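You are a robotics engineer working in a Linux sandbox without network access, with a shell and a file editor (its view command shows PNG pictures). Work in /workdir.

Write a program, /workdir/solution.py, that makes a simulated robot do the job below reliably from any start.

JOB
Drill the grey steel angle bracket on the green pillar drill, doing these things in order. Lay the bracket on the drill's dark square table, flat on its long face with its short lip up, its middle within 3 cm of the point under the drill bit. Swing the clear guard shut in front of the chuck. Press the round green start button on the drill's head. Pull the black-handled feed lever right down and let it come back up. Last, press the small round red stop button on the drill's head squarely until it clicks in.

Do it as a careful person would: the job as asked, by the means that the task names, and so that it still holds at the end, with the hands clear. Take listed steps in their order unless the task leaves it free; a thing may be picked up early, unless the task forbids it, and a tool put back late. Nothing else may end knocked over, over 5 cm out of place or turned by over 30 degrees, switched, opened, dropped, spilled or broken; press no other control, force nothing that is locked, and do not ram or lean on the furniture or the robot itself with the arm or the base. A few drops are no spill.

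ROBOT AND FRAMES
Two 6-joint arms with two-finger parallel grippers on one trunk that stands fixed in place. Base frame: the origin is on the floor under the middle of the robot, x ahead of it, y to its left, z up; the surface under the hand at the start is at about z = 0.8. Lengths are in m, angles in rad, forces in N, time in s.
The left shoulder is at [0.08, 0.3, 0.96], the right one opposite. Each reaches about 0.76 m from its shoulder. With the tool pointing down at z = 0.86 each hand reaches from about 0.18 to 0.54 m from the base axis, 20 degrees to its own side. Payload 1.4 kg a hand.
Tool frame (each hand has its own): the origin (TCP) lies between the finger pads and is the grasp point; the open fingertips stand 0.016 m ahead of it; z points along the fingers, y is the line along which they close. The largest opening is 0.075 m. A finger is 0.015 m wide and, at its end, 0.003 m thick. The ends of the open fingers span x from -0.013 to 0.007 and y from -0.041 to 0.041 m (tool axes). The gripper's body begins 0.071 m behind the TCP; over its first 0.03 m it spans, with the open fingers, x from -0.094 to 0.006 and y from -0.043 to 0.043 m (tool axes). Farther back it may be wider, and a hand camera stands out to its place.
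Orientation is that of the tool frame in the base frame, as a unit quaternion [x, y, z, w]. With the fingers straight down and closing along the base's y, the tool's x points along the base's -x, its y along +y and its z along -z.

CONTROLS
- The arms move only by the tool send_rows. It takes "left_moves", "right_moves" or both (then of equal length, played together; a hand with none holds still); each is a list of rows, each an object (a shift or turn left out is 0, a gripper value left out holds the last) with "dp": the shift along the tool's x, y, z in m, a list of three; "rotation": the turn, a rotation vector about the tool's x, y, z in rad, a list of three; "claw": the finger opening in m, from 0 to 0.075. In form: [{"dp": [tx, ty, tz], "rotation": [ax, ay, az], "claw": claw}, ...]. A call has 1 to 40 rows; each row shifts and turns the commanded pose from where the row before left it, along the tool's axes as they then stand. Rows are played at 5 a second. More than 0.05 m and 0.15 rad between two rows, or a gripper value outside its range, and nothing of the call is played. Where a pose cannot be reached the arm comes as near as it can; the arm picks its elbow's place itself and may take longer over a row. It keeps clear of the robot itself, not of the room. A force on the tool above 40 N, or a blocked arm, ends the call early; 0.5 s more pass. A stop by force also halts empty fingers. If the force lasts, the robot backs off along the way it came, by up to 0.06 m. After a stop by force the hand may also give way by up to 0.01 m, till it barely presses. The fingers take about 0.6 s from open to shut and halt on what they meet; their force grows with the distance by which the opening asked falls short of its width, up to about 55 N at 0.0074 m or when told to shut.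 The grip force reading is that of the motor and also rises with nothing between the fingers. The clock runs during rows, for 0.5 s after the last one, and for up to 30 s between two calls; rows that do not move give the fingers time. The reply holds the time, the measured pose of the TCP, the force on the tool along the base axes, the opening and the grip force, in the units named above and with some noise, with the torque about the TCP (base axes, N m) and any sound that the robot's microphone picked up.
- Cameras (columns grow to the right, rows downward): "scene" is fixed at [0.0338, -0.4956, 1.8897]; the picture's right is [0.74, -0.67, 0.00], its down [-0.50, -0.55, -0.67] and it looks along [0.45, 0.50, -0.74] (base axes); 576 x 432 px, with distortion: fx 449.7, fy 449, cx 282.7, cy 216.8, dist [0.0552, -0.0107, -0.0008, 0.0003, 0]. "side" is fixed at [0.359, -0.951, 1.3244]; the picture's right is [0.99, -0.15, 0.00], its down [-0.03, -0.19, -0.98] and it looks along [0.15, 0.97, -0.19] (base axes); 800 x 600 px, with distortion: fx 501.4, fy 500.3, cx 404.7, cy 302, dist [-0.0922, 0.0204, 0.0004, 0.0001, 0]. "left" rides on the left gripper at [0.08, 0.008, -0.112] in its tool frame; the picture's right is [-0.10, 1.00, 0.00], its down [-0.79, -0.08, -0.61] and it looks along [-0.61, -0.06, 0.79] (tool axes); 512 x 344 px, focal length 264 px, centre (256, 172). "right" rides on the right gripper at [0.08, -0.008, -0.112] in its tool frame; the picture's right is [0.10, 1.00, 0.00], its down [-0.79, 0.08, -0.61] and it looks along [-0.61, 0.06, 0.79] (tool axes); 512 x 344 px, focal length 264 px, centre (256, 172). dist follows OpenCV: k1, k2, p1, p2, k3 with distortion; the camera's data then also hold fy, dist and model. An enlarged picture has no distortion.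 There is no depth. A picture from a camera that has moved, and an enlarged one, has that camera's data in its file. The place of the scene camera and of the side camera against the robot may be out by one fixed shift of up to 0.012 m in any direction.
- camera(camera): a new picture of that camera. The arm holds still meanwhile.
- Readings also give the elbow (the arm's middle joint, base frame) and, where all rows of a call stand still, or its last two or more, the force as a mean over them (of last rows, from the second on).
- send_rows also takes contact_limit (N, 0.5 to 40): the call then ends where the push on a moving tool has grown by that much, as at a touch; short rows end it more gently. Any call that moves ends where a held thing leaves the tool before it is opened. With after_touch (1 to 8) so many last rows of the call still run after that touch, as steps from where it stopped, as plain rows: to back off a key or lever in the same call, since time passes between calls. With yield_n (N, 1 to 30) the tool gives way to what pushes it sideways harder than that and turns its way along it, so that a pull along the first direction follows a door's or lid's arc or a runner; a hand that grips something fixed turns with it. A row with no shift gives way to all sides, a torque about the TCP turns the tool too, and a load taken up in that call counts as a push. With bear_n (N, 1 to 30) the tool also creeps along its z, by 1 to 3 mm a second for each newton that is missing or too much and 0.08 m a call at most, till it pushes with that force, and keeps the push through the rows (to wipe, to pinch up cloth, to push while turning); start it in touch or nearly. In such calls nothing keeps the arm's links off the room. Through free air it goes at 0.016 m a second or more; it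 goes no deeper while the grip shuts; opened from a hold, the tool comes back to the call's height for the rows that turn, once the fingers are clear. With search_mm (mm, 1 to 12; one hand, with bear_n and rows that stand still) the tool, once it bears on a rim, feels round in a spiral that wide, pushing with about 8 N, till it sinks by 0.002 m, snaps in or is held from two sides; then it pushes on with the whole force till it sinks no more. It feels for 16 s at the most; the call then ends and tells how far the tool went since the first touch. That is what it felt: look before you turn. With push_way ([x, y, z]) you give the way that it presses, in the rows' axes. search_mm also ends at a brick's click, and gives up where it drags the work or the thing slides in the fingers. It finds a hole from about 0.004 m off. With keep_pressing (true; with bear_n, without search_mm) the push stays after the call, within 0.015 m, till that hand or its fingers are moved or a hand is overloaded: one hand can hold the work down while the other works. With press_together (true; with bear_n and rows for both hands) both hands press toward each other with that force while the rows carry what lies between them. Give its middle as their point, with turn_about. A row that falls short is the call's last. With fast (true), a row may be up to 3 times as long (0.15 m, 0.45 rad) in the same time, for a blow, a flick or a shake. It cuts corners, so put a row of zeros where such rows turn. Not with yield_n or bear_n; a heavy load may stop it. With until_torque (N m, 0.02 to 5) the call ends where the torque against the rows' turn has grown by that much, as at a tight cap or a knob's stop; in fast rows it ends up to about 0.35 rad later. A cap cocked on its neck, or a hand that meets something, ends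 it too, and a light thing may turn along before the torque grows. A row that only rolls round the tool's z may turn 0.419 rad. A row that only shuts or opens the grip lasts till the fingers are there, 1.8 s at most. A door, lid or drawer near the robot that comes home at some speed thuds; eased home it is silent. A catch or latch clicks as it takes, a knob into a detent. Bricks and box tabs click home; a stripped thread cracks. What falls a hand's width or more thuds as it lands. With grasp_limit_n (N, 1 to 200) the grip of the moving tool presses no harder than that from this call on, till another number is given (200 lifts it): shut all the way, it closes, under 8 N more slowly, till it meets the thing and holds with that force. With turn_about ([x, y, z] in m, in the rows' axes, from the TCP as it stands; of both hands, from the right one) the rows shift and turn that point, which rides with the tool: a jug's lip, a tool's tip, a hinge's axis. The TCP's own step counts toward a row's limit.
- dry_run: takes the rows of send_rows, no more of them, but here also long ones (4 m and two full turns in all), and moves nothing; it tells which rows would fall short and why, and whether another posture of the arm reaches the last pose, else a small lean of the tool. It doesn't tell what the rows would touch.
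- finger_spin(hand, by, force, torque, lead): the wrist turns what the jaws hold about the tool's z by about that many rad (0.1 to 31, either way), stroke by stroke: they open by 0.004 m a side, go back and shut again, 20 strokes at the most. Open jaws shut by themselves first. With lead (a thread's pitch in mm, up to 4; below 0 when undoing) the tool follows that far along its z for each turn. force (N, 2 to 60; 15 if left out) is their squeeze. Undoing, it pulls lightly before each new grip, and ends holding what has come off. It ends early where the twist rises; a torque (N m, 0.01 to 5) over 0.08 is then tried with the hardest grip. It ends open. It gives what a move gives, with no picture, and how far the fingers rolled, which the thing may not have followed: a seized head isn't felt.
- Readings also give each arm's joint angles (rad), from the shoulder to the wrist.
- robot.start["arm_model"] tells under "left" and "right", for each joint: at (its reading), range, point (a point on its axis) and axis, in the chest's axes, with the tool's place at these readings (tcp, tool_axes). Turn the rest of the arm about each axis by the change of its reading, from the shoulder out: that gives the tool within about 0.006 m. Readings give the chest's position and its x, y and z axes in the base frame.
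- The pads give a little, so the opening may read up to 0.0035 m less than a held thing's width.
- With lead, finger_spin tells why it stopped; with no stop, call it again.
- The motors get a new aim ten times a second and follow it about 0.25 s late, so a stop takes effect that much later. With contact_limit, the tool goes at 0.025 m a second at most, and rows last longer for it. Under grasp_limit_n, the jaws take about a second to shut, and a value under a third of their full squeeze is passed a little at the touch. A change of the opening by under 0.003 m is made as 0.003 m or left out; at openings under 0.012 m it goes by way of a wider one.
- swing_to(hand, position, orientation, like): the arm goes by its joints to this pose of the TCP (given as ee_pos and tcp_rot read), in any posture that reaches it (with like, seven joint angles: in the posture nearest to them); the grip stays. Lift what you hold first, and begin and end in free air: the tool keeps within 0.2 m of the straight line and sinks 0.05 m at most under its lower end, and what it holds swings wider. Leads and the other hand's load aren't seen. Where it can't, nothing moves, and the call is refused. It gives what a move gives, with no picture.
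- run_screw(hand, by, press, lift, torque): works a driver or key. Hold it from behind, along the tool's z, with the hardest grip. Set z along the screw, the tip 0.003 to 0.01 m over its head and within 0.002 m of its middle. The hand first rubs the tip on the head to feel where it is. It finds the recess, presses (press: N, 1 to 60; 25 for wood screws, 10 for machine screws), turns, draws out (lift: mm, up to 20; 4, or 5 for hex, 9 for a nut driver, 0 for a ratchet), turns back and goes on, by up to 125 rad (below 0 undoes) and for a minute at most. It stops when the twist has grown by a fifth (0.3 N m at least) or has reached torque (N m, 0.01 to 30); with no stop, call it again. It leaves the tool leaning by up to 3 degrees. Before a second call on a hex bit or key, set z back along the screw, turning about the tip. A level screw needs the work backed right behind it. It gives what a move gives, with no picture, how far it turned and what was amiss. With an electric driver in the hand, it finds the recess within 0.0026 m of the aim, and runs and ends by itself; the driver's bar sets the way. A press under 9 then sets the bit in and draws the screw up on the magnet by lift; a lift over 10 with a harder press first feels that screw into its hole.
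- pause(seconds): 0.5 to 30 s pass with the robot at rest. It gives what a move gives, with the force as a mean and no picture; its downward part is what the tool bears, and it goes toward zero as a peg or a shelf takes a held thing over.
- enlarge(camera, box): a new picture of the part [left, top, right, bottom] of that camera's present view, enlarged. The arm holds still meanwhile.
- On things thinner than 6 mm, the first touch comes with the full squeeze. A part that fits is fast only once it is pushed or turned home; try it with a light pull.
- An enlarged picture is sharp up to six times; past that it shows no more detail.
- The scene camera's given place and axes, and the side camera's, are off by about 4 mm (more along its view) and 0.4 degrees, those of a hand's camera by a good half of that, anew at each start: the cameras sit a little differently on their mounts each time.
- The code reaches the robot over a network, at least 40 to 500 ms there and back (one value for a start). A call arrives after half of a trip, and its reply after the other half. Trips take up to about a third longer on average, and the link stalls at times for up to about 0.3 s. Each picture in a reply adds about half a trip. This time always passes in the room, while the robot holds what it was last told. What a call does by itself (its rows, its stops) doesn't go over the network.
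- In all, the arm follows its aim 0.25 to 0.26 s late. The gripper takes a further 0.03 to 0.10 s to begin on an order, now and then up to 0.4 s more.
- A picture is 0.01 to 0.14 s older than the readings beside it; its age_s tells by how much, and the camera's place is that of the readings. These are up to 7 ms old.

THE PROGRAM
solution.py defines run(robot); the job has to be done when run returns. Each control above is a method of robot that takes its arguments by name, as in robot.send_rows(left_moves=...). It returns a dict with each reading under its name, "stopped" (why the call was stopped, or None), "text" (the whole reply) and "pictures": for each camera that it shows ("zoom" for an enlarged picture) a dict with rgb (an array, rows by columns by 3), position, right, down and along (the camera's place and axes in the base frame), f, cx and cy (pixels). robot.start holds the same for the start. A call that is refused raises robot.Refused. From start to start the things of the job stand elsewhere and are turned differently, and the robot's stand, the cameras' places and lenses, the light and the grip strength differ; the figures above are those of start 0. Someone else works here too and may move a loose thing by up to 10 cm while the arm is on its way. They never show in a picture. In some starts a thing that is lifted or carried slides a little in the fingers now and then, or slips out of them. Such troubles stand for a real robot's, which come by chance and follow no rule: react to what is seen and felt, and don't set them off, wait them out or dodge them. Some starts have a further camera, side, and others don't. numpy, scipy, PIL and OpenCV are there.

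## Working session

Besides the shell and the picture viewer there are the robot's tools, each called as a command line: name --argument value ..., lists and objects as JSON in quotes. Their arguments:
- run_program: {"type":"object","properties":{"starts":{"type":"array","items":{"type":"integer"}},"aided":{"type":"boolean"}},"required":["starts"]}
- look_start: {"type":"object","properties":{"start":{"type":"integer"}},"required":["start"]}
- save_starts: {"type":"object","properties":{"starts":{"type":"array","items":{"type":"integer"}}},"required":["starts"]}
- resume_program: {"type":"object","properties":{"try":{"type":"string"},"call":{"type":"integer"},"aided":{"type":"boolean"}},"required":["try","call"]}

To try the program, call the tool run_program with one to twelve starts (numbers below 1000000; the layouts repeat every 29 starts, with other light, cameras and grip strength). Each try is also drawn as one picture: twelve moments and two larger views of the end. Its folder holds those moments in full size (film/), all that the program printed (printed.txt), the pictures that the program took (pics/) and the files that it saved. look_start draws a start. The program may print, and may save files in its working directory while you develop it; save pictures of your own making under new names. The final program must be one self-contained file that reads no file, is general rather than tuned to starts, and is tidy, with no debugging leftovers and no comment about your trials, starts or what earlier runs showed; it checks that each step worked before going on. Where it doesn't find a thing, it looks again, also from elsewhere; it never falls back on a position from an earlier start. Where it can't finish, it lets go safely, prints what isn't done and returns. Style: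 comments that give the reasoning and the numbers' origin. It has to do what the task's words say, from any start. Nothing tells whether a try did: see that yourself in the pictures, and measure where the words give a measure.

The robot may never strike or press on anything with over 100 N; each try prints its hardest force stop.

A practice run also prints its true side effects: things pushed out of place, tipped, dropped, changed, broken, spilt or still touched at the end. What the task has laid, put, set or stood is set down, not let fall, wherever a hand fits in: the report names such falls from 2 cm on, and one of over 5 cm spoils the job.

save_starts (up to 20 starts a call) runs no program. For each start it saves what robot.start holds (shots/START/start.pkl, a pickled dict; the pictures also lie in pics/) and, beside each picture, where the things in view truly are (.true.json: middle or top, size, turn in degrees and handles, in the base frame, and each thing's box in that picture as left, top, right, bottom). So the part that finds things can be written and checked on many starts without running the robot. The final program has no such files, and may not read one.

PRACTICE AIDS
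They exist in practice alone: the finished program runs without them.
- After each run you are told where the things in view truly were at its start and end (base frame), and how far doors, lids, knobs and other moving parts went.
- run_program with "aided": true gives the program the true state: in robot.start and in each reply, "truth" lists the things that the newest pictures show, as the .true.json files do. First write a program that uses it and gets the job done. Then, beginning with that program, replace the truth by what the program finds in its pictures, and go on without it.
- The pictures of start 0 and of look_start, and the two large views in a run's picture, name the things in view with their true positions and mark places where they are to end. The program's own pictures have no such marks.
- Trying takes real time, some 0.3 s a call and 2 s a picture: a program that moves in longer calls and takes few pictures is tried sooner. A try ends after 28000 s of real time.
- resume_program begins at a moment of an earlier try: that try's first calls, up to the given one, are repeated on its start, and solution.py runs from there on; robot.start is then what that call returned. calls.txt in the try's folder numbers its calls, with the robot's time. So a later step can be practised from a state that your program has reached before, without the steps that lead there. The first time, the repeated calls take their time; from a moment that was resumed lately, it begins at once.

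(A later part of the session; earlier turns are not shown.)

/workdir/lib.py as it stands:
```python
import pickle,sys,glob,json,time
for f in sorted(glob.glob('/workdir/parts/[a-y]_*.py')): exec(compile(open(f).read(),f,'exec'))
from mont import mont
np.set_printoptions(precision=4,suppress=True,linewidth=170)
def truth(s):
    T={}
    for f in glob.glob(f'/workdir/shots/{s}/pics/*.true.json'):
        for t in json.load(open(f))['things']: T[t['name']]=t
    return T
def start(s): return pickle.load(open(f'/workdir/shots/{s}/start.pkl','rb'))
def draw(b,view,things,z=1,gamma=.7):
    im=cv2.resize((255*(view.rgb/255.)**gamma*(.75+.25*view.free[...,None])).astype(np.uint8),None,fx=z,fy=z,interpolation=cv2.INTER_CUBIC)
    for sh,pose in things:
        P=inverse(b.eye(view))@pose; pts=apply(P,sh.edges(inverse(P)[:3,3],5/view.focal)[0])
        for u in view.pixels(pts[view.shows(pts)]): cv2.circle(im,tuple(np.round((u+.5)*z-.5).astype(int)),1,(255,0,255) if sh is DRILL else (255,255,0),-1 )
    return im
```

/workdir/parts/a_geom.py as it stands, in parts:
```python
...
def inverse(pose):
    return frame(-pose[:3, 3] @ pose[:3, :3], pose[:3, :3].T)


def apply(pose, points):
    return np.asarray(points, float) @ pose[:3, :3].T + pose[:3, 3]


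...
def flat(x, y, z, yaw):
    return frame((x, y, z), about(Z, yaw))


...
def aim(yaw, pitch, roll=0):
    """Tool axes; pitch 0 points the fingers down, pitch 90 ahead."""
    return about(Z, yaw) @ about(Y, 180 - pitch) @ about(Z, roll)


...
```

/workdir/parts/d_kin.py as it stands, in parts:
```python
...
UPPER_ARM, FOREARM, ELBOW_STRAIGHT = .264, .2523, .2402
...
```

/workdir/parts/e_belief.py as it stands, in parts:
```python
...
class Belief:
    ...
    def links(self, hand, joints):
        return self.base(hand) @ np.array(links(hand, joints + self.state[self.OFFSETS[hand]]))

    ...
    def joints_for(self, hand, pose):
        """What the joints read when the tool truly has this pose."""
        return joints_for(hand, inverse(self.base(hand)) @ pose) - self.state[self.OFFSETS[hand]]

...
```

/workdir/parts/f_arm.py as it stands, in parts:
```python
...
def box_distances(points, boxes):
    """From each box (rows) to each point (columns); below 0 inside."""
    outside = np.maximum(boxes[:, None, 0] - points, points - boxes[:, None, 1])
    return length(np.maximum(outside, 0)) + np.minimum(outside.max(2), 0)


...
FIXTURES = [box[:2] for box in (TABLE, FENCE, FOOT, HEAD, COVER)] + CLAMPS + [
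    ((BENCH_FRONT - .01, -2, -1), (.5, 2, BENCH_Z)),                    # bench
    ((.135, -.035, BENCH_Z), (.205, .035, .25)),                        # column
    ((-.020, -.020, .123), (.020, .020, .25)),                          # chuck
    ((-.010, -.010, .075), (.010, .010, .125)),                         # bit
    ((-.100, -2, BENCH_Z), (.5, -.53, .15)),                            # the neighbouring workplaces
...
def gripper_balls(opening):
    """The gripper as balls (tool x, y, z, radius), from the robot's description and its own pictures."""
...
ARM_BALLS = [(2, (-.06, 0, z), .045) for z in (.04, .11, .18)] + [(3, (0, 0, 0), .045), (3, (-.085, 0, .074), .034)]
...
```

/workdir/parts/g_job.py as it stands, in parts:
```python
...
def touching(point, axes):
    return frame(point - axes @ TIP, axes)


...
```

View /workdir/runs/053_start51010/film.png

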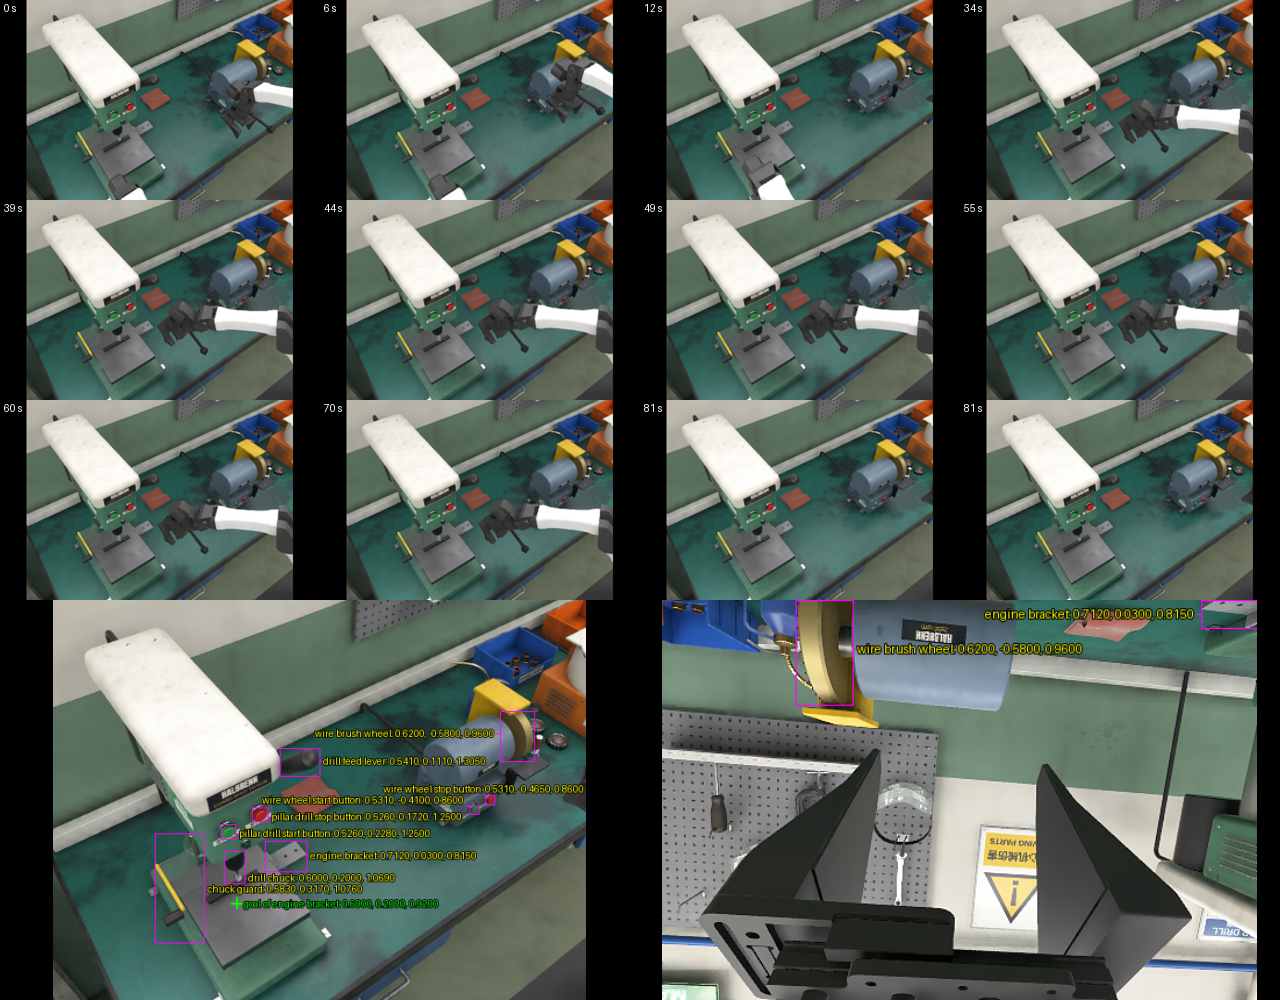

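```bash
cd /workdir && for r in 021_start28 022_start28 023_start28 031_start28 032_start86 033_start86 034_start86 035_start86 038_start57 039_start86 041_start86 042_start86 043_start86; do echo "== $r"; (grep -E "push |spot|lag|PRINT" runs/$r/dev.txt 2>/dev/null || cat runs/$r/printed.txt) | cut -c1-170 | head -12; done; ls runs/053_start51010/pics | grep png | tr '\n' ' '
```

```text
== 021_start28
   spot True [0.81, 0.81, 0.79] (0.112 -0.170 -0.120 y-0) true (0.112 -0.170 -0.120 y0 t0)
   spot True [0.99, 0.85] (0.116 -0.167 -0.119 y-0) true (0.112 -0.170 -0.120 y0 t0)
#11 t60 push right at [-0.035 -0.033] 2cm to (0.122 -0.171 -0.120 y14) p48 r90
   spot True [1.0, 0.78] (0.116 -0.168 -0.120 y-0) true (0.112 -0.170 -0.120 y0 t0)
    lag -4,-5,-2 -7,1,-5 -20,-3,-32 -2,2,-3
   spot True [1.0, 0.91] (0.114 -0.169 -0.120 y4) true (0.115 -0.168 -0.120 y3 t0)
PRINT Trying again: the bracket lies where no hand can take or push it
   spot True [1.0, 0.89] (0.114 -0.169 -0.120 y3) true (0.115 -0.168 -0.120 y3 t0)
PRINT Trying again: the bracket lies where no hand can take or push it
   spot True [1.0, 0.91] (0.114 -0.169 -0.120 y3) true (0.115 -0.168 -0.120 y3 t0)
PRINT Trying again: the bracket lies where no hand can take or push it
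   spot True [1.0, 0.89] (0.114 -0.169 -0.120 y3) true (0.115 -0.168 -0.120 y3 t0)
== 022_start28
   spot True [0.83, 0.83, 0.83] (0.112 -0.170 -0.120 y-0) true (0.112 -0.170 -0.120 y0 t0)
   spot True [0.98, 0.83] (0.116 -0.167 -0.119 y-0) true (0.112 -0.170 -0.120 y0 t0)
#11 t33 push right at [ 0.034 -0.036] 3cm to (0.097 -0.172 -0.120 y-21) p61 r90
PRINT Trying again: something is in the way of the right hand
   spot True [1.0, 0.88] (0.112 -0.170 -0.120 y0) true (0.112 -0.170 -0.120 y0 t0)
   spot True [0.98, 0.89] (0.114 -0.168 -0.119 y-1) true (0.112 -0.170 -0.120 y0 t0)
#28 t72 push right at [-0.034 -0.036] 2cm to (0.122 -0.171 -0.120 y15) p50 r90
    lag -4,-3,-2 -8,-1,-1
PRINT Trying again: the right hand was stopped: stopped in row 3 (right hand): the force on the tool passed its limit at 40 N (the readings are from after the stop); the 
   spot True [1.0, 0.89] (0.127 -0.168 -0.120 y6) true (0.128 -0.169 -0.120 y6 t0)
PRINT Trying again: the bracket lies where no hand can take or push it
   spot True [1.0, 0.9] (0.127 -0.169 -0.120 y6) true (0.128 -0.169 -0.120 y6 t0)
== 023_start28
   spot True [0.81, 0.81, 0.79] (0.112 -0.170 -0.120 y-0) true (0.112 -0.170 -0.120 y0 t0)
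   spot True [0.99, 0.84] (0.113 -0.169 -0.119 y-0) true (0.112 -0.170 -0.120 y0 t0)
    lag -5,-1,-2 -4,-2,-2 1,0,8 2,1,18 -4,-3,-2 -3,-3,-2
   spot True [0.99, 0.83] (0.112 -0.171 -0.119 y-0) true (0.112 -0.170 -0.120 y0 t0)
#55 t123 push right at [ 0.034 -0.036] 2cm to (0.102 -0.171 -0.120 y-14) p66 r90
    lag -5,-1,-24 9,-1,32 19,3,84
   spot True [0.97, 0.84] (0.110 -0.171 -0.119 y-3) true (0.110 -0.171 -0.120 y-3 t0)
#77 t162 push right at [ 0.034 -0.036] 2cm to (0.100 -0.171 -0.120 y-17) p70 r90
    lag -2,1,5 4,-2,9 5,-1,8 5,-1,8
   spot True [0.99, 0.81] (0.110 -0.171 -0.119 y-3) true (0.111 -0.171 -0.120 y-3 t0)
#96 t197 push right at [ 0.034 -0.02 ] 2cm to (0.096 -0.171 -0.120 y-17) p70 r90
    lag 1,1,6 11,1,47 2,-1,8 2,-1,7
== 031_start28
   spot True [0.79, 0.79, 0.79] (0.112 -0.170 -0.120 y-0) true (0.112 -0.170 -0.120 y0 t0)
   spot True [0.98, 0.83] (0.114 -0.169 -0.119 y-0) true (0.112 -0.170 -0.120 y0 t0)
#11 t36 push right at [-0.012 -0.054] 3cm to (0.096 -0.175 -0.120 y-19) p44 r90
    lag -12,-4,-2 -9,-18,-2 -2,-2,-2 14,5,21 10,1,5 1,0,-3
   spot True [1.0, 0.93] (0.112 -0.170 -0.120 y0) true (0.112 -0.170 -0.120 y0 t0)
   spot True [0.99, 0.81] (0.112 -0.170 -0.119 y-1) true (0.112 -0.170 -0.120 y0 t0)
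#39 t84 push right at [-0.012 -0.054] 5cm to (0.084 -0.176 -0.120 y-32) p50 r90
    lag -5,-4,-3 -1,-15,-2 6,-12,-2 5,-4,-2 4,2,-3 1,6,-3 1,6,-3 1,6,-3
   spot True [0.98, 0.98, 0.98] (0.111 -0.169 -0.120 y-2) true (0.112 -0.169 -0.120 y-2 t0)
   spot True [0.99, 0.84] (0.111 -0.169 -0.119 y-2) true (0.112 -0.169 -0.120 y-2 t0)
#63 t127 push right at [-0.012 -0.054] 3cm to (0.095 -0.174 -0.120 y-21) p50 r90
    lag -5,-3,-3 -2,-15,-2 5,-12,-3 6,-5,-2 2,3,-3 1,4,-3
== 032_start86
   spot True [0.9, 0.88, 0.75] (0.113 -0.170 -0.120 y0) true (0.112 -0.170 -0.120 y0 t0)
   spot True [0.99, 0.85] (0.112 -0.170 -0.119 y-0) true (0.112 -0.170 -0.120 y0 t0)
#11 t32 push right at [-0.012 -0.054] 5cm to (0.091 -0.177 -0.120 y-26) p44 r90
PRINT Trying again: something is in the way of the right hand
   spot True [1.0, 0.95] (0.112 -0.169 -0.120 y1) true (0.112 -0.170 -0.120 y0 t0)
   spot True [1.0, 0.9] (0.114 -0.169 -0.119 y-0) true (0.112 -0.170 -0.120 y0 t0)
#27 t58 push right at [-0.012 -0.054] 4cm to (0.095 -0.175 -0.120 y-19) p50 r90
    lag -5,-2,-1 -11,14,0 -2,13,-1 2,12,-2 6,6,-1 6,6,-1
   spot True [0.96, 0.85] (0.113 -0.166 -0.120 y-3) true (0.112 -0.166 -0.120 y-3 t0)
   spot True [0.98, 0.83] (0.113 -0.166 -0.119 y-4) true (0.112 -0.166 -0.120 y-3 t0)
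#50 t94 push right at [-0.012 -0.054] 5cm to (0.091 -0.171 -0.120 y-29) p50 r90
    lag -6,-1,-2 -9,10,-1 1,8,-1 7,7,-2 4,9,-2 7,4,-2 6,4,-3
== 033_start86
Traceback (most recent call last):
  File "/workdir/parts/g_job.py", line 774, in run
    step()
    ~~~~^^
  File "/workdir/parts/g_job.py", line 551, in lay_bracket
    self.push(slide, hand, *manner)
    ~~~~~~~~~^^^^^^^^^^^^^^^^^^^^^^
  File "/workdir/parts/g_job.py", line 430, in push
== 034_start86
   spot True [0.91, 0.9, 0.72] (0.113 -0.170 -0.120 y-0) true (0.112 -0.170 -0.120 y0 t0)
   spot True [0.98, 0.84] (0.113 -0.170 -0.119 y-0) true (0.112 -0.170 -0.120 y0 t0)
#11 t34 push right at [-0.    -0.054] 6cm to (0.085 -0.177 -0.120 y-32) p50 r90
    lag -7,0,-2
    lag -9,16,-1
    lag 5,26,34
    lag 9,27,37
    lag 0,25,9
    lag -5,29,-1
    lag 9,17,11
    lag 10,15,11
   spot True [1.0, 1.0, 0.98] (0.114 -0.165 -0.120 y-1) true (0.112 -0.166 -0.120 y-2 t0)
== 035_start86
   spot True [0.88, 0.87, 0.75] (0.113 -0.170 -0.120 y0) true (0.112 -0.170 -0.120 y0 t0)
   spot True [0.98, 0.82] (0.112 -0.170 -0.119 y-0) true (0.112 -0.170 -0.120 y0 t0)
#11 t35 push right at [ 0.    -0.054] 6cm to (0.085 -0.177 -0.120 y-32) p50 r90
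    lag -3,-2,0
    lag -11,15,1
    lag 9,21,36
    lag 4,19,16
    lag -12,43,-1
    lag 1,26,4
    lag 14,14,15
    lag 13,15,14
   spot True [1.0, 1.0, 1.0] (0.113 -0.166 -0.120 y-2) true (0.112 -0.166 -0.120 y-2 t0)
== 038_start57
      push l [3. 0. 0.] [-1.8  0.8 -1.3] [-0.1 -0.1  0. ] F [-8.1, 1.5, -4.1]
      push l [3. 0. 0.] [-1.3  1.4 -3. ] [-0.4  0.2  0.3] F [-7.9, 1.4, -5.2]
PRINT The bracket is drilled and the drill is stopped.
== 039_start86
   spot True [0.87, 0.85, 0.72] (0.113 -0.170 -0.120 y0) true (0.112 -0.170 -0.120 y0 t0)
   spot True [0.99, 0.85] (0.112 -0.170 -0.119 y-0) true (0.112 -0.170 -0.120 y0 t0)
    lag -1,-1,-2
    lag 8,-1,20
    lag 3,-1,-2
    lag 6,-1,-3
    lag 9,-2,-3
    lag 9,-2,-3
   spot True [1.0, 0.95] (0.112 -0.170 -0.120 y0) true (0.112 -0.170 -0.120 y0 t0)
== 041_start86
   spot True [0.88, 0.87, 0.73] (0.113 -0.170 -0.120 y0) true (0.112 -0.170 -0.120 y0 t0)
   spot True [0.99, 0.87] (0.113 -0.170 -0.119 y0) true (0.112 -0.170 -0.120 y0 t0)
    lag -2,-1,3
    lag -1,-1,-5
    lag 4,-1,3
    lag 5,0,3
    lag 6,-1,3
    lag 5,0,3
   spot True [1.0, 0.91] (0.112 -0.170 -0.120 y0) true (0.112 -0.170 -0.120 y0 t0)
== 042_start86
   spot True [0.9, 0.88, 0.72] (0.113 -0.170 -0.120 y0) true (0.112 -0.170 -0.120 y0 t0)
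   spot True [0.99, 0.86] (0.113 -0.170 -0.119 y-0) true (0.112 -0.170 -0.120 y0 t0)
    lag -3,1,-1
    lag -4,5,-1
    lag -4,7,-1
    lag 2,7,-1
    lag 1,7,-1
    lag -8,24,-1
    lag -10,27,-1
    lag -7,25,-1
    lag -5,21,-1
   spot True [1.0, 1.0, 1.0] (0.112 -0.166 -0.120 y-1) true (0.113 -0.165 -0.120 y-1 t0)
== 043_start86
   spot True [0.93, 0.85, 0.75] (0.113 -0.170 -0.120 y0) true (0.112 -0.170 -0.120 y0 t0)
   spot True [0.99, 0.84] (0.112 -0.170 -0.119 y-0) true (0.112 -0.170 -0.120 y0 t0)
    lag -6,10,-1
    lag -5,5,-1
    lag -4,5,-1
    lag -5,5,-1
   spot True [1.0, 0.93] (0.113 -0.165 -0.120 y0) true (0.113 -0.165 -0.120 y0 t0)
000_left.png 000_right.png 000_scene.png 000_side.png 009_zoom.png 012_right.png 017_right.png 022_right.png 027_right.png 032_right.png 037_right.png 042_right.png 047_right.png 052_right.png 
```

```bash
cd /workdir && for r in 039_start86 041_start86 042_start86 043_start86; do echo "== $r"; cat runs/$r/solution.py | cut -c1-200 | head -40; done; python3 - <<'E'
import cv2,numpy as np
a=cv2.imread('runs/053_start51010/pics/052_right.png')[::-1,::-1]
b=cv2.imread('runs/053_start51006/pics/060_right.png')[::-1,::-1]
c=cv2.imread('runs/053_start51006/pics/019_right.png')[::-1,::-1]
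d=cv2.imread('runs/053_start51006/pics/076_right.png')[::-1,::-1]
cv2.imwrite('v/x.png',cv2.resize(np.vstack([np.hstack([a,b]),np.hstack([c,d])]),None,fx=1.3,fy=1.3,interpolation=cv2.INTER_CUBIC))
E
```

```text
== 039_start86
import sys; sys.path.insert(0,'/workdir')
import harness, lib
from harness import out
from lib import *
def lay(j):
    j.find_bracket(); j.look_closely('right'); j.look_closely('right'); arm=j.use('right'); start=j.lying()
    spot=np.array([.025,-.041,0]); slide=pushed(start,spot,-X)[:5]
    path=[apply(slide[0],spot+.008*X)+.005*Z]+[apply(p,spot+.004*X)+.002*Z for p in slide[1:]]
    poses=[touching(p,aim(arm.heading(path[0]),64-4*k,90)) for k,p in enumerate(path)]
    out('elbows',[round(j.belief.joints_for('right',p)[2],2) for p in poses])
    def rep(tag,pose):
        o=j.robot.log[-1][2]; j.fixed_view('side',(.1,-.2,-.08),.1); B=j.robot.T['engine bracket']
        out('  ',tag,'tip',(apply(arm.pose,TIP)*1000).round(),'aim',(apply(pose,TIP)*1000).round(),'p%.0f'%np.degrees(np.arccos(-arm.pose[2,2])),'read',o['right_force'],'elb %.2f'%arm.belief.joints['r
    arm.travel(hover(shifted(poses[0],.02*Z))); j.check_place('right'); arm.grip(0)
    arm.creep(shifted(poses[0],.03*Z),within=.004); arm.creep(shifted(poses[0],.010*Z),within=.003); rep('over',poses[0])
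    arm.trim=np.zeros(6); force=-5*Z
    for pose in poses+poses[-1:]:
        arm.move(pose,step=.008,force=force); rep('F',pose)
    arm.move(shifted(arm.pose,.05*Z)); arm.grip(.075); j.find_bracket()
    raise RuntimeError('enough')
Job.lay_bracket=lay
run=harness.run
== 041_start86
import sys; sys.path.insert(0,'/workdir')
import harness, lib
from harness import out
from lib import *
def lay(j):
    j.find_bracket(); j.look_closely('right'); j.look_closely('right'); arm=j.use('right'); start=j.lying()
    spot=np.array([.025,-.036,0])
    first=apply(start,spot+.007*X)+.005*Z
    hd=arm.heading(first)
    pose0=touching(first,aim(hd,64,90))
    def rep(tag,pose):
        o=j.robot.log[-1][2]; t0=(apply(arm.pose,TIP)*1000).round()
        v=j.hand_view('right'); g=j.gauge(v); B=j.robot.T['engine bracket']
        out('  ',tag,'tip',t0,'seen',(apply(arm.pose,TIP)*1000).round(),'aim',(apply(pose,TIP)*1000).round(),'p%.0f'%np.degrees(np.arccos(-arm.pose[2,2])),'read',o['right_force'],'elb %.2f'%arm.belief
    arm.travel(hover(shifted(pose0,.02*Z))); j.check_place('right'); arm.grip(0)
    arm.creep(shifted(pose0,.03*Z),within=.004); rep('high',pose0); arm.creep(shifted(pose0,.012*Z),within=.003); rep('over',pose0)
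    arm.creep(shifted(pose0,.008*Z),within=.003); rep('over',pose0)
    arm.trim=np.zeros(6); force=-4*Z
    for k in range(6):
        pose=touching(first-.008*k*X,aim(hd,64-3*k,90))
        arm.move(pose,step=.008,force=force); rep('F',pose)
    arm.move(shifted(arm.pose,.05*Z)); arm.grip(.075); j.find_bracket()
    raise RuntimeError('enough')
Job.lay_bracket=lay
run=harness.run
== 042_start86
import sys; sys.path.insert(0,'/workdir')
import harness, lib
from harness import out, shot_now
from lib import *
def lay(j):
    j.find_bracket(); j.look_closely('right'); j.look_closely('right'); arm=j.use('right'); start=j.lying()
    spot=np.array([-.010,-.045,0])
    c=frame((-.025,.045,0))
    slide=[shifted(start,(0,.004,0))@c@flat(0,0,0,-a)@inverse(c) for a in np.arange(0,31,5)]
    first=apply(start,spot-.010*Y)+.002*Z
    axes=aim(arm.heading(first),59,90)
    pose0=touching(first,axes)
    def rep(tag,pose,fit=True):
        o=j.robot.log[-1][2]; t0=(apply(arm.pose,TIP)*1000).round(); T0=arm.pose
        v=j.hand_view('right'); q=0
        if fit:
            def prep(b): b.loosen(Belief.SHIFT['right'],[.004]*3); b.loosen(Belief.OFFSETS['right'],[0,0,0,.015,.015,.015])
            a=j.attempt(v,BRACKET,Belief.bracket,.6,prep); q=a[0]; j.adopt(a)
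        B=j.robot.T['engine bracket']; shot_now(j,v,tag)
        out('  ',len(j.robot.log)-1,tag,'tip',t0,'q%.2f'%q,'seen',(apply(arm.pose,TIP)*1000).round(),np.degrees(twist_of(inverse(T0)@arm.pose)[:3]).round(1),'aim',(apply(pose,TIP)*1000).round(),'p%.0f
    arm.travel(hover(shifted(pose0,.02*Z))); j.check_place('right'); arm.grip(0)
    arm.creep(shifted(pose0,.03*Z),within=.004); rep('high',pose0); arm.creep(shifted(pose0,.012*Z),within=.003); rep('over',pose0)
    arm.creep(shifted(pose0,.002*Z),within=.002); rep('low',pose0)
    for k,(p,n) in enumerate([(slide[0],2),(slide[0],4)]+[(p,6) for p in slide]):
        pose=touching(apply(p,spot-.003*Y)+.002*Z,axes)
        arm.move(pose,step=.008,force=-1.5*Z+n*p[:3,1]); rep('F',pose,False)
    arm.move(shifted(pose,-.01*Y)); arm.move(shifted(arm.pose,.05*Z)); arm.grip(.075); j.find_bracket()
    raise RuntimeError('enough')
Job.lay_bracket=lay
run=harness.run
== 043_start86
import sys; sys.path.insert(0,'/workdir')
import harness, lib
from harness import out, shot_now
from lib import *
def lay(j):
    j.find_bracket(); j.look_closely('right'); j.look_closely('right'); arm=j.use('right'); start=j.lying()
    spot=np.array([-.002,-.045,0])
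    first=apply(start,spot-.010*Y)+.002*Z
    axes=aim(arm.heading(first),59,90)
    pose0=touching(first,axes)
    def rep(tag,pose):
        o=j.robot.log[-1][2]; v=j.hand_view('right')
        B=j.robot.T['engine bracket']; shot_now(j,v,tag)
        out('  ',len(j.robot.log)-1,tag,'tip',(apply(arm.pose,TIP)*1000).round(),'aim',(apply(pose,TIP)*1000).round(),'p%.0f'%np.degrees(np.arccos(-arm.pose[2,2])),'read',o['right_force'],'elb %.2f'%a
        return flat(B['centre'][0]-.6,B['centre'][1]-.2,BENCH_Z,B['yaw']-90)
    arm.travel(hover(shifted(pose0,.02*Z))); j.check_place('right'); arm.grip(0)
    arm.creep(shifted(pose0,.03*Z),within=.004); arm.creep(shifted(pose0,.012*Z),within=.003)
    arm.creep(shifted(pose0,.002*Z),within=.002); now=rep('low',pose0)
    J=lambda p: j.belief.joints_for('right',p)
    at=lambda x: touching(apply(now,(x,-.048,.002)),axes)
    arm.move(at(-.002),force=-1.5*Z+4*Y); now=rep('on',at(-.002))
    for n in (10,13,16):
        F=lambda n: -1.5*Z+n*now[:3,1]
        rows=arm.rows_to(J(at(-.002)),.02,F(n))+[{}]+arm.rows_to(J(at(-.020)),.005,F(n))+[{}]*2+arm.rows_to(J(at(-.020)),.02,F(2))+[{}]
        arm.play(rows); now=rep('n%d'%n,at(-.02))
        arm.move(shifted(at(-.02),-.008*Y)); arm.creep(shifted(at(-.002),(0,-.008,.002)),within=.003); arm.move(at(-.002),force=F(3)); now=rep('back',at(-.002))
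    arm.move(shifted(arm.pose,-.01*Y)); arm.move(shifted(arm.pose,.05*Z)); arm.grip(.075); j.find_bracket()
    raise RuntimeError('enough')
Job.lay_bracket=lay
run=harness.run
```

View /workdir/v/x.png

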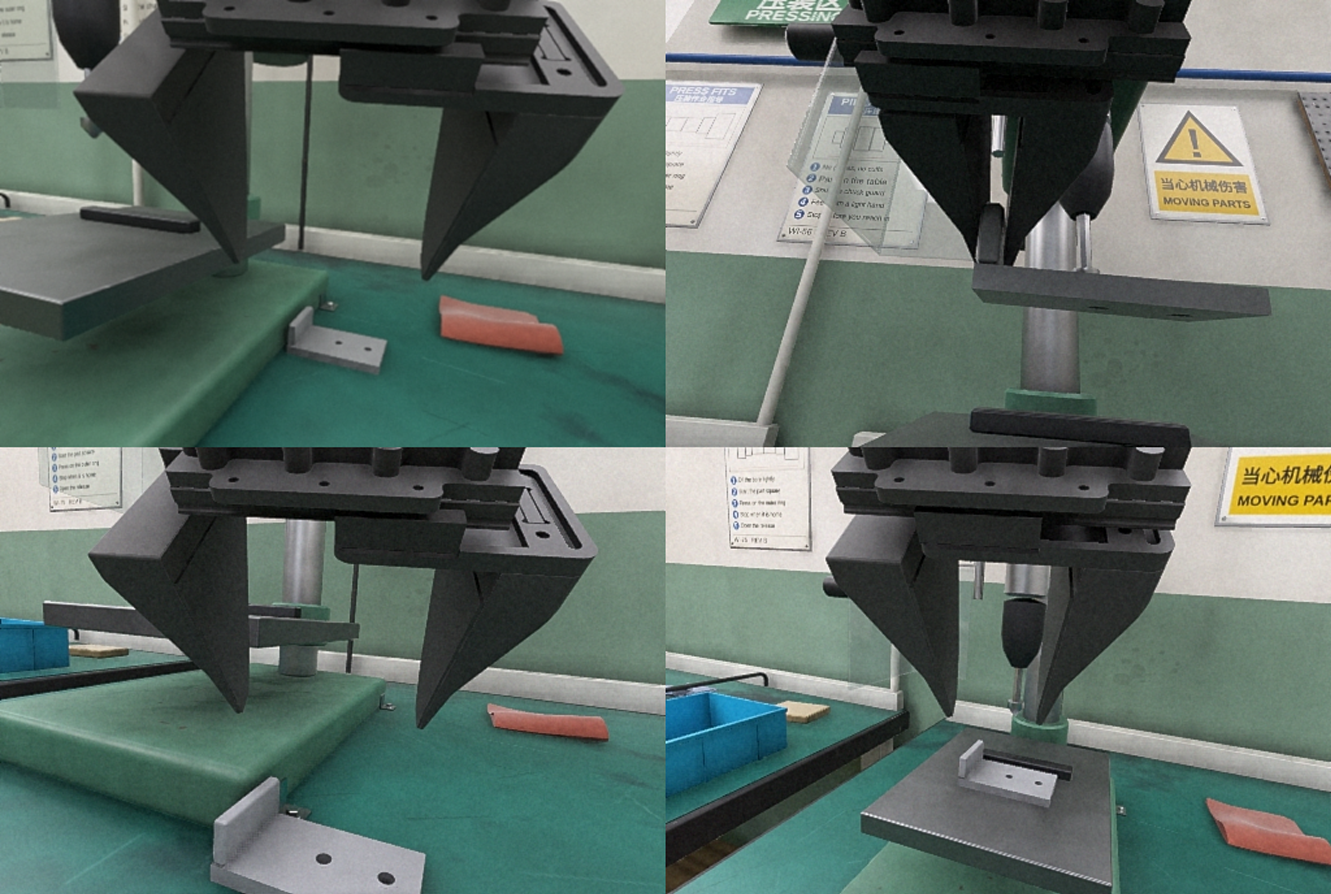

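```bash
cd /workdir && cat > t25.py <<'E'
from lib import *
D=flat(.6,.2,.92,0)
balls=gripper_balls(0); balls[:,2]=np.minimum(balls[:,2],.007)
boxes=np.array(FIXTURES)
def clear(j):
    poses=[inverse(D)@p for p in links('right',j)]
    c=np.vstack([apply(poses[-1],balls[:,:3])]+[apply(poses[k],at) for k,at,_ in ARM_BALLS])
    d=(box_distances(c,boxes)-np.r_[balls[:,3],[r for *_,r in ARM_BALLS]]); i=np.unravel_index(d.argmin(),d.shape); return d.min(),i
for name,p in (('outer hole',(.712,0,.805)),('mid hole',(.712,.03,.805)),('lip near end',(.684,.069,.822)),('far corner',(.745,-.008,.802))):
    print(name)
    p=np.array(p); hd=np.degrees(np.arctan2(p[1]+.3,p[0]-.06))
    for roll in (0,30,-30,45,-45,60,-60,90,-90):
        row=[]
        for pitch in (40,44,48,52,56,60,64,70,76):
            T=touching(p,aim(hd,pitch,roll)); j=joints_for('right',T); c,i=clear(j)
            row.append('%d:%.2f/%3.0f'%(pitch,j[2]-ELBOW_STRAIGHT,c*1000))
        print('  r%4d'%roll,' '.join(row))
E
python3 t25.py; sed -n 1,200p parts/e_belief.py
```

```text
outer hole
  r   0 40:0.00/  2 44:0.00/  4 48:0.00/  6 52:0.00/  3 56:0.23/ -8 60:0.50/-19 64:0.66/-30 70:0.82/-47 76:0.92/-63
  r  30 40:0.00/  2 44:0.00/  4 48:0.00/  6 52:0.00/  7 56:0.33/  2 60:0.55/ -9 64:0.69/-20 70:0.83/-36 76:0.92/-52
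  r -30 40:0.00/  2 44:0.00/  4 48:0.00/  6 52:0.00/  7 56:0.33/  2 60:0.55/ -9 64:0.69/-20 70:0.83/-36 76:0.92/-52
  r  45 40:0.00/  3 44:0.00/  5 48:0.00/  6 52:0.00/  7 56:0.41/  6 60:0.59/  2 64:0.72/ -8 70:0.85/-24 76:0.92/-40
  r -45 40:0.00/  3 44:0.00/  5 48:0.00/  6 52:0.00/  7 56:0.41/  6 60:0.59/  2 64:0.72/ -8 70:0.85/-24 76:0.92/-40
  r  60 40:0.00/  4 44:0.00/  6 48:0.00/  7 52:0.24/  7 56:0.50/  6 60:0.65/  5 64:0.76/  5 70:0.86/ -8 76:0.93/-23
  r -60 40:0.00/  4 44:0.00/  6 48:0.00/  7 52:0.24/  7 56:0.50/  6 60:0.65/  5 64:0.76/  5 70:0.86/ -8 76:0.93/-23
  r  90 40:0.00/  7 44:0.00/  8 48:0.32/  7 52:0.54/  7 56:0.67/  6 60:0.77/  6 64:0.84/ -0 70:0.91/-10 76:0.94/-19
  r -90 40:0.00/  7 44:0.00/  8 48:0.32/  7 52:0.54/  7 56:0.67/  6 60:0.77/  6 64:0.84/ -0 70:0.91/-10 76:0.94/-19
mid hole
  r   0 40:0.00/  1 44:0.00/  3 48:0.00/  5 52:0.00/  2 56:0.00/ -8 60:0.23/-19 64:0.48/-30 70:0.68/-47 76:0.80/-63
  r  30 40:0.00/  1 44:0.00/  3 48:0.00/  5 52:0.00/  6 56:0.00/  1 60:0.31/ -9 64:0.52/-20 70:0.69/-36 76:0.80/-52
  r -30 40:0.00/  1 44:0.00/  3 48:0.00/  5 52:0.00/  6 56:0.00/  1 60:0.31/ -9 64:0.52/-20 70:0.69/-36 76:0.80/-52
  r  45 40:0.00/  2 44:0.00/  4 48:0.00/  5 52:0.00/  6 56:0.00/  6 60:0.38/  2 64:0.56/ -8 70:0.71/-24 76:0.80/-40
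  r -45 40:0.00/  2 44:0.00/  4 48:0.00/  5 52:0.00/  6 56:0.00/  6 60:0.38/  2 64:0.56/ -8 70:0.71/-24 76:0.80/-40
  r  60 40:0.00/  3 44:0.00/  5 48:0.00/  6 52:0.00/  6 56:0.22/  6 60:0.47/  5 64:0.60/  5 70:0.74/ -8 76:0.81/-23
  r -60 40:0.00/  3 44:0.00/  5 48:0.00/  6 52:0.00/  6 56:0.22/  6 60:0.47/  5 64:0.60/  3 70:0.74/ -8 76:0.81/-23
  r  90 40:0.00/  6 44:0.00/  7 48:0.00/  7 52:0.29/  7 56:0.50/  6 60:0.62/  6 64:0.71/ -0 70:0.79/-10 76:0.82/-19
  r -90 40:0.00/  6 44:0.00/  7 48:0.00/  1 52:0.29/ -2 56:0.50/ -1 60:0.62/ -5 64:0.71/ -8 70:0.79/-10 76:0.82/-19
lip near end
  r   0 40:0.00/ 16 44:0.00/ 19 48:0.00/ 19 52:0.00/ 17 56:0.00/  9 60:0.36/ -2 64:0.56/-13 70:0.75/-30 76:0.86/-46
  r  30 40:0.00/ 16 44:0.00/ 19 48:0.00/ 21 52:0.00/ 17 56:0.00/ 10 60:0.42/  8 64:0.60/ -3 70:0.77/-19 76:0.87/-35
  r -30 40:0.00/ -8 44:0.00/-11 48:0.00/ -9 52:0.00/ -9 56:0.00/-10 60:0.42/-12 64:0.60/-15 70:0.77/-19 76:0.87/-35
  r  45 40:0.00/ 18 44:0.00/ 20 48:0.00/ 21 52:0.00/ 14 56:0.21/ 10 60:0.48/  7 64:0.64/  3 70:0.78/ -7 76:0.88/-23
  r -45 40:0.00/ -7 44:0.00/ -8 48:0.00/ -9 52:0.00/-10 56:0.21/-13 60:0.48/-15 64:0.64/-10 70:0.78/ -7 76:0.88/-23
  r  60 40:0.00/ 19 44:0.00/ 21 48:0.00/ 17 52:0.00/ 11 56:0.36/  7 60:0.55/  2 64:0.68/ -0 70:0.81/ -3 76:0.88/ -6
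  r -60 40:0.00/ -9 44:0.00/-15 48:0.00/-15 52:0.00/-14 56:0.36/-11 60:0.55/-10 64:0.68/ -6 70:0.81/ -8 76:0.88/ -8
  r  90 40:0.00/ -3 44:0.00/ -6 48:0.00/ -9 52:0.41/ -6 56:0.58/ -3 60:0.70/  2 64:0.78/  9 70:0.86/  6 76:0.90/ -7
  r -90 40:0.00/-11 44:0.00/-11 48:0.00/-10 52:0.41/-10 56:0.58/-15 60:0.70/-20 64:0.78/-26 70:0.86/-23 76:0.90/-19
far corner
  r   0 40:0.00/ -3 44:0.00/ -1 48:0.00/  1 52:0.00/ -2 56:0.00/-12 60:0.00/-22 64:0.12/-33 70:0.49/-50 76:0.64/-66
  r  30 40:0.00/ -3 44:0.00/ -1 48:0.00/  1 52:0.00/  2 56:0.00/ -2 60:0.00/-12 64:0.22/-23 70:0.51/-39 76:0.65/-55
  r -30 40:0.00/ -3 44:0.00/ -1 48:0.00/  1 52:0.00/  2 56:0.00/ -2 60:0.00/-12 64:0.22/-23 70:0.51/-39 76:0.65/-55
  r  45 40:0.00/ -2 44:0.00/ -0 48:0.00/  1 52:0.00/  2 56:0.00/  3 60:0.00/ -1 64:0.30/-11 70:0.54/-27 76:0.65/-43
  r -45 40:0.00/ -2 44:0.00/ -0 48:0.00/  1 52:0.00/  2 56:0.00/  3 60:0.00/ -1 64:0.30/-11 70:0.54/-27 76:0.65/-43
  r  60 40:0.00/ -1 44:0.00/  1 48:0.00/  2 52:0.00/  3 56:0.00/  3 60:0.03/  2 64:0.38/  2 70:0.57/-11 76:0.66/-26
  r -60 40:0.00/ -1 44:0.00/  1 48:0.00/  2 52:0.00/  3 56:0.00/  3 60:0.03/  2 64:0.38/  2 70:0.57/-11 76:0.66/-26
  r  90 40:0.00/  2 44:0.00/  3 48:0.00/  4 52:0.00/  4 56:0.17/  3 60:0.41/  3 64:0.53/ -3 70:0.63/-13 76:0.67/-22
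  r -90 40:0.00/  2 44:0.00/  3 48:0.00/  4 52:0.00/  4 56:0.17/  3 60:0.41/  3 64:0.53/ -3 70:0.63/-13 76:0.67/-22

# ---------------------------------------------------------------- where things are

class Belief:
    """One Kalman filter for the drill, the bracket and the errors of cameras and arms.

    The readings are off by degrees, so the drill itself is the measuring gauge: each picture
    that shows it tells where the camera, and with it the hand, truly is.
    All poses that this class gives are in the drill's frame.
    """

    DRILL, BRACKET = np.s_[0:4], np.s_[4:10]
    MOUNT = {"scene": np.s_[10:16], "side": np.s_[16:22], "right": np.s_[22:28], "left": np.s_[28:34]}
    OFFSETS = {"right": np.s_[34:40], "left": np.s_[40:46]}
    SHIFT = {"right": np.s_[46:49], "left": np.s_[49:52]}

    def __init__(self, start):
        self.state, self.doubt = np.zeros(52), np.zeros((52, 52))
        self.joints, self.mounts = {}, {}
        self.anchor, self.holder = np.eye(4), None
        # The search for the drill begins ahead of the robot, on a bench at the given z = 0.8.
        self.state[self.DRILL] = .65, 0, .8 - BENCH_Z, 0
        # The spreads are those that the robot's description gives for its cameras and joints. As the fingertips
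        # are off by degrees but only by millimetres, a shift of the arm has to make up for its wrist's error.
        for camera in ("scene", "side"):
            self.forget(self.MOUNT[camera], [.006] * 3 + [.006, .006, .008])
        for hand in HANDS:
            self.forget(self.MOUNT[hand], [.004] * 3 + [.0018, .0018, .003])
            self.forget(self.OFFSETS[hand], [.009] * 3 + [.04] * 3)
            self.forget(self.SHIFT[hand], [.011, .005, .003])
            self.joints[hand] = joints_for(hand, read_pose(start, hand))
            self.mounts[hand] = inverse(read_pose(start, hand)) @ camera_pose(start["pictures"][hand])

    def forget(self, part, spreads):
        self.doubt[part, :] = self.doubt[:, part] = 0
        self.loosen(part, spreads)

    def loosen(self, part, spreads):
        self.doubt[part, part] += np.diag(np.square(spreads))

    def note(self, hand, pose):
        """Take in a pose reading. The errors wander by about 0.3 degrees and 2 mm per rad of motion."""
        joints = joints_for(hand, pose)
        travel = np.sqrt(length(joints - self.joints[hand]))
        self.loosen(self.OFFSETS[hand], travel * np.array([.002] * 3 + [.005] * 3))
        self.loosen(self.SHIFT[hand], [travel * .001] * 3)
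        self.joints[hand] = joints

    def drill(self):
        """The drill's frame in the robot's."""
        return frame(self.state[:3], turn(Z * self.state[3]))

    def base(self, hand):
        return inverse(self.drill()) @ frame(self.state[self.SHIFT[hand]])

    def links(self, hand, joints):
        return self.base(hand) @ np.array(links(hand, joints + self.state[self.OFFSETS[hand]]))

    def tool(self, hand):
        return self.links(hand, self.joints[hand])[-1]

    def joints_for(self, hand, pose):
        """What the joints read when the tool truly has this pose."""
        return joints_for(hand, inverse(self.base(hand)) @ pose) - self.state[self.OFFSETS[hand]]

    def eye(self, view):
        if view.camera in HANDS:
            given = self.tool(view.camera) @ self.mounts[view.camera]
        else:
            given = inverse(self.drill()) @ view.pose
        return given @ nudge(self.state[self.MOUNT[view.camera]])

    def bracket(self):
        carrier = self.tool(self.holder) if self.holder else np.eye(4)
        return carrier @ self.anchor @ nudge(self.state[self.BRACKET])

    def put_drill(self, pose):
        moved = self.drill() @ pose
        self.state[self.DRILL] = *moved[:3, 3], np.radians(yaw_of(moved))
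        self.forget(self.DRILL, [.02, .02, .006, .06])

    def put_bracket(self, pose, spread):
        """The bracket lies flat about there; it may be turned by 0.1 rad for each cm of spread."""
        self.holder, self.anchor = None, pose
        self.state[self.BRACKET] = 0
        self.forget(self.BRACKET, [.004, .004, 10 * spread, spread, spread, .0015])

    def take_bracket(self, hand):
        self.anchor = inverse(self.tool(hand)) @ self.bracket()
        self.holder = hand
        self.state[self.BRACKET] = 0
        self.forget(self.BRACKET, [.04] * 3 + [.004] * 3)

    def scan(self, view, shape, places, half, step):
        """Slide the shape over a level grid round each place; give the best poses, best first."""
        to_camera = inverse(self.eye(view))
        ticks = np.arange(-half, half + 1e-6, step)
        grid = np.array(list(itertools.product(ticks, ticks, [0])))
        found = []
        for place in places:
            pose = to_camera @ place
            points, directions = shape.edges(inverse(pose)[:3, 3], 8 / view.focal)
            points, directions = apply(pose, points), directions @ pose[:3, :3].T
            reach = int(np.clip(.6 * step * view.focal / length(pose[:3, 3]), 1, 4))
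            scores = view.scores(points, directions, points + (grid @ to_camera[:3, :3].T)[:, None], reach)
            found.append((scores.max(), shifted(place, grid[scores.argmax()])))
        return [pose for _, pose in sorted(found, key=lambda item: -item[0])]

    def fit(self, view, shape, where, loose=False):
        """Update by the edges of a shape that stands at where(self); give the share of them found."""
        def seen():
            return inverse(self.eye(view)) @ where(self)

        def edges(pose):
            eye = inverse(pose)[:3, 3]
            points, directions = shape.edges(eye, 5 / view.focal)
            keep = view.shows(apply(pose, points))
            if shape is BRACKET:
                keep &= ~DRILL.hides(apply(where(self), points) + .001 * Z, apply(where(self), eye))
            return points[keep], directions[keep] @ pose[:3, :3].T

        first, before = seen(), self.state
        slopes = []
        for step in np.eye(len(before)) * 1e-5:
            self.state = before + step
            slopes.append(twist_of(seen() @ inverse(first)) / 1e-5)
        self.state, slopes = before, np.transpose(slopes)
        spread = slopes @ self.doubt @ slopes.T
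        points, directions = edges(first)
        if len(points) < 25:
            return 0
        twist = likeliest_twist(view, apply(first, points), directions, spread)
        if loose:
            # Where a loose thing was expected is only a start for the search; it says nothing about the arm.
            self.loosen(self.BRACKET, [0, 0, .3, .05, .05, 0])
            spread = slopes @ self.doubt @ slopes.T
        for reach in (5, 4, 3, 2, 2):
            pose = nudge(twist) @ first
            points, directions = edges(pose)
            if len(points) < 25:
                return 0
            targets, normals, clearness = view.match(apply(pose, points), directions, reach)
            for _ in range(4):
                misses, rates = view.misses(apply(nudge(twist) @ first, points), targets, normals)
                # Neighbours on an edge err together, so each point counts as if good to 2 pixels only.
                weights = clearness / (1 + (3 * misses / reach) ** 2) / 4
                left = np.linalg.inv(rates.T @ (weights[:, None] * rates) + np.linalg.inv(spread))
                twist = twist + left @ (rates.T @ (weights * misses) - np.linalg.solve(spread, twist))
        gain = self.doubt @ slopes.T @ np.linalg.inv(spread)
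        for _ in range(3):
            self.state = self.state + gain @ twist_of(nudge(twist) @ first @ inverse(seen()))
        self.doubt = self.doubt - gain @ (spread - left) @ gain.T
        found = (np.abs(misses) < 1.2) & (clearness > .2)
        if shape is BRACKET:
            # Between its own faces an edge may not show at all, so only the outline is a must.
            return found[found | shape.on_outline(points, directions @ pose[:3, :3], inverse(pose)[:3, 3])].mean()
        return found.mean()


def likeliest_twist(view, points, directions, spread):
    """Search the whole of a twist's spread in ever finer draws, since edges draw in only from near."""
    draws = np.random.default_rng(0)
    root = np.linalg.cholesky((spread + spread.T) / 2)
    few = slice(None, None, 1 + len(points) // 200)
    points, directions = points[few], directions[few]
    best = np.zeros((1, 6))
    for width, count, reach in ((1.3, 6000, 2), (.45, 2500, 1), (.15, 1500, 1)):
        tries = np.vstack([best, draws.choice(best, count) + width * draws.standard_normal((count, 6))])
        twists = tries @ root.T
        moved = points @ Rotation.from_rotvec(-twists[:, :3]).as_matrix() + twists[:, None, 3:]
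        merit = view.scores(points, directions, moved, reach) - .003 * (tries ** 2).sum(1)
        best = tries[np.argsort(-merit)[:25]]
    return root @ best[0]
```

```bash
cd /workdir && cat parts/c_view.py | sed -n 1,104p; cat t2.py | head -30
```

```text
# ---------------------------------------------------------------- pictures

def camera_pose(picture):
    axes = np.column_stack([picture[key] for key in ("right", "down", "along")])
    return frame(picture["position"], Rotation.from_matrix(axes).as_matrix())


def contrast(step):
    """Size of a step in log colour. A change of hue counts threefold, as shadows make none."""
    return np.sqrt(step.mean(-1) ** 2 + 9 * step.var(-1))


def is_grey(colours):
    """Bench and drill are green by 0.4 and more in log colour; a camera's cast stays under 0.25."""
    red, green, blue = colours.T
    return (np.abs(green - red) < .25) & (np.abs(blue - red) < .4)


class View:
    """One picture. Its methods take points in the camera's own axes."""

    def __init__(self, camera, picture):
        self.camera, self.pose = camera, camera_pose(picture)
        self.focal = picture["f"]
        self.centre = np.array([picture["cx"], picture["cy"]]) - .5
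        self.rgb = np.asarray(picture["rgb"])
        if picture.get("dist") is not None:
            wanted = np.array([[self.focal, 0, picture["cx"]], [0, self.focal, picture["cy"]], [0, 0, 1]])
            lens = wanted.copy()
            lens[1, 1] = picture["fy"]
            self.rgb = cv2.undistort(self.rgb, lens, np.array(picture["dist"]), None, wanted)
        # In logarithms brightness and colour cast drop out of every difference;
        # the 15 keeps the grain of dark parts from growing.
        self.log = cv2.GaussianBlur(np.log(self.rgb.astype(np.float32) + 15), (0, 0), .8)
        self.free = np.zeros(self.rgb.shape[:2], np.uint8)
        self.free[6:-6, 6:-6] = 1
        self.maps = {}

    def pixels(self, points):
        return self.focal * points[..., :2] / np.maximum(points[..., 2:], .01) + self.centre

    def cells(self, points):
        """Row and column of each point; those outside fall on the border, which is not free."""
        spots = np.clip(np.round(self.pixels(points)), 0, np.subtract(self.free.shape[::-1], 1)).astype(int)
        return spots[..., 1], spots[..., 0]

    def shows(self, points):
        return self.free[self.cells(points)] > 0

    def colours(self, points):
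        return self.log[self.cells(points)]

    def block(self, points):
        """Leave out the part of the picture that a convex body with these corners covers."""
        hull = cv2.convexHull(np.round(self.pixels(points)).astype(np.int32))
        cv2.fillConvexPoly(self.free, hull, 0)
        cv2.polylines(self.free, [hull], True, 0, 7)

    def normals(self, points, directions):
        along = self.pixels(points + 1e-3 * directions) - self.pixels(points)
        return along[:, ::-1] * (1, -1) / (length(along)[:, None] + 1e-12)

    def edge_maps(self, reach):
        """For eight directions, how clear an edge (0 to 1) lies within reach pixels of each place."""
        if not self.maps:
            across, down = cv2.Sobel(self.log, -1, 1, 0) / 8, cv2.Sobel(self.log, -1, 0, 1) / 8
            maps = np.array([contrast(across * np.cos(a) + down * np.sin(a)) for a in np.arange(8) * np.pi / 8])
            top = maps.max(0) + 1e-6
            self.maps[0] = (np.minimum(top / .1, 1) * (maps / top) ** 4 * self.free).astype(np.float32)
        if reach not in self.maps:
            self.maps[reach] = np.array([cv2.dilate(m, np.ones((2 * reach + 1,) * 2)) for m in self.maps[0]])
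        return self.maps[reach]

    def scores(self, points, directions, tries, reach):
        """Mean edge clearness under each of several slightly different placings of the points."""
        normals = self.normals(points, directions)
        bins = np.round(np.arctan2(normals[:, 1], normals[:, 0]) * 8 / np.pi).astype(int) % 8
        return self.edge_maps(reach)[(bins, *self.cells(tries))].mean(1)

    def match(self, points, directions, reach):
        """Look across each edge point, up to reach pixels; give the edge found and its weight."""
        spots, normals = self.pixels(points), self.normals(points, directions)
        offsets = np.arange(-reach - 1, reach + 1.01, .5)
        line = spots[:, None] + offsets[:, None] * normals[:, None]
        profile = 0
        for aside in (-1, 0, 1):
            grid = (line + aside * (normals[:, ::-1] * (1, -1))[:, None]).astype(np.float32)
            profile = profile + cv2.remap(self.log, grid, None, cv2.INTER_LINEAR, None, cv2.BORDER_REPLICATE) / 3
        steps = contrast(profile[:, 2:] - profile[:, :-2])
        before, here, after, offsets = steps[:, :-2], steps[:, 1:-1], steps[:, 2:], offsets[2:-2]
        # Of several clear edges (0.15 and over) the nearest is the likeliest; 0.015 is mere grain.
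        merit = np.minimum(here, .15) * np.exp(-.5 * (offsets / (.6 * reach)) ** 2) * (here >= before) * (here >= after)
        best = np.arange(len(points)), merit.argmax(1)
        bend = np.minimum(before[best] - 2 * here[best] + after[best], -1e-9)
        found = offsets[best[1]] + np.clip(.25 * (before[best] - after[best]) / bend, -.5, .5)
        return spots + found[:, None] * normals, normals, np.minimum(here[best] / .1, 1) * (merit[best] > .015)

    def misses(self, points, targets, normals):
        """Pixels from each point to its edge, and how they change with a twist of the points."""
        slope = np.column_stack([normals, -(normals * points[:, :2]).sum(1) / points[:, 2]])
        slope *= self.focal / points[:, 2:]
        return ((targets - self.pixels(points)) * normals).sum(1), np.hstack([np.cross(points, slope), slope])

from lib import *
import lib
class R: pass
def job(s):
    r=R(); r.start=start(s); j=Job(r); T=truth(s); D=np.array(T['drill table']['top']); j.belief.put_drill(frame(D-j.belief.state[:3])); j.known_holds={}
    B=T.get('engine bracket') or truth(s+29)['engine bracket']; return j,flat(*(np.array(B['centre'])-D-[0,0,.015]).round(4),B['yaw']-90)
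def P(T): return ('(%.3f %.3f %d)'%(*T[:2,3],round(yaw_of(T)))).replace('0.','.')
def sim(a):
    s,d=a; j,B=job(s); B=shifted(B,(d[0],d[1],0))@flat(0,0,0,d[2]); t0=time.time(); o=P(B); n=0
    for k in range(9):
        e,w,t=j.plan_carry(B)
        if w and (e>.5 or B[2,3]>BENCH_Z+.001):
            o+=' %s%d/%d %.1f'%(w[0][0],w[1],w[2],e)+'BTG'[int(t[2,3]==0)+any(t is g for g in GOALS)]; B=t
            if any(t is g for g in GOALS): break
        else:
            try: sl,h,ps=j.plan_push(B)
            except Trouble: o+=' FAIL'; break
            n+=1; B=sl[-1]; o+=' PUSH%s e%.2f %d,%d %dcm p%d r%d %s'%(h[0],j.belief.joints_for(h,ps[0])[2],*(apply(inverse(sl[0])@ps[0],TIP)[:2]*1000),len(sl)-1,np.degrees(np.arccos(-ps[0][2,2])).round(),np.degrees(np.arctan2(ps[0][2,1],-ps[0][2,0])).round(),P(B))
    else: o+=' STUCK'
    return s,n,o,time.time()-t0
if __name__=='__main__':
    import multiprocessing as mp
    for s,n,o,t in mp.Pool().map(sim,[(s,(0,0,0)) for s in range(29)]):
        if n or "FAIL" in o: print(s,o,'%.0fs'%t)
```

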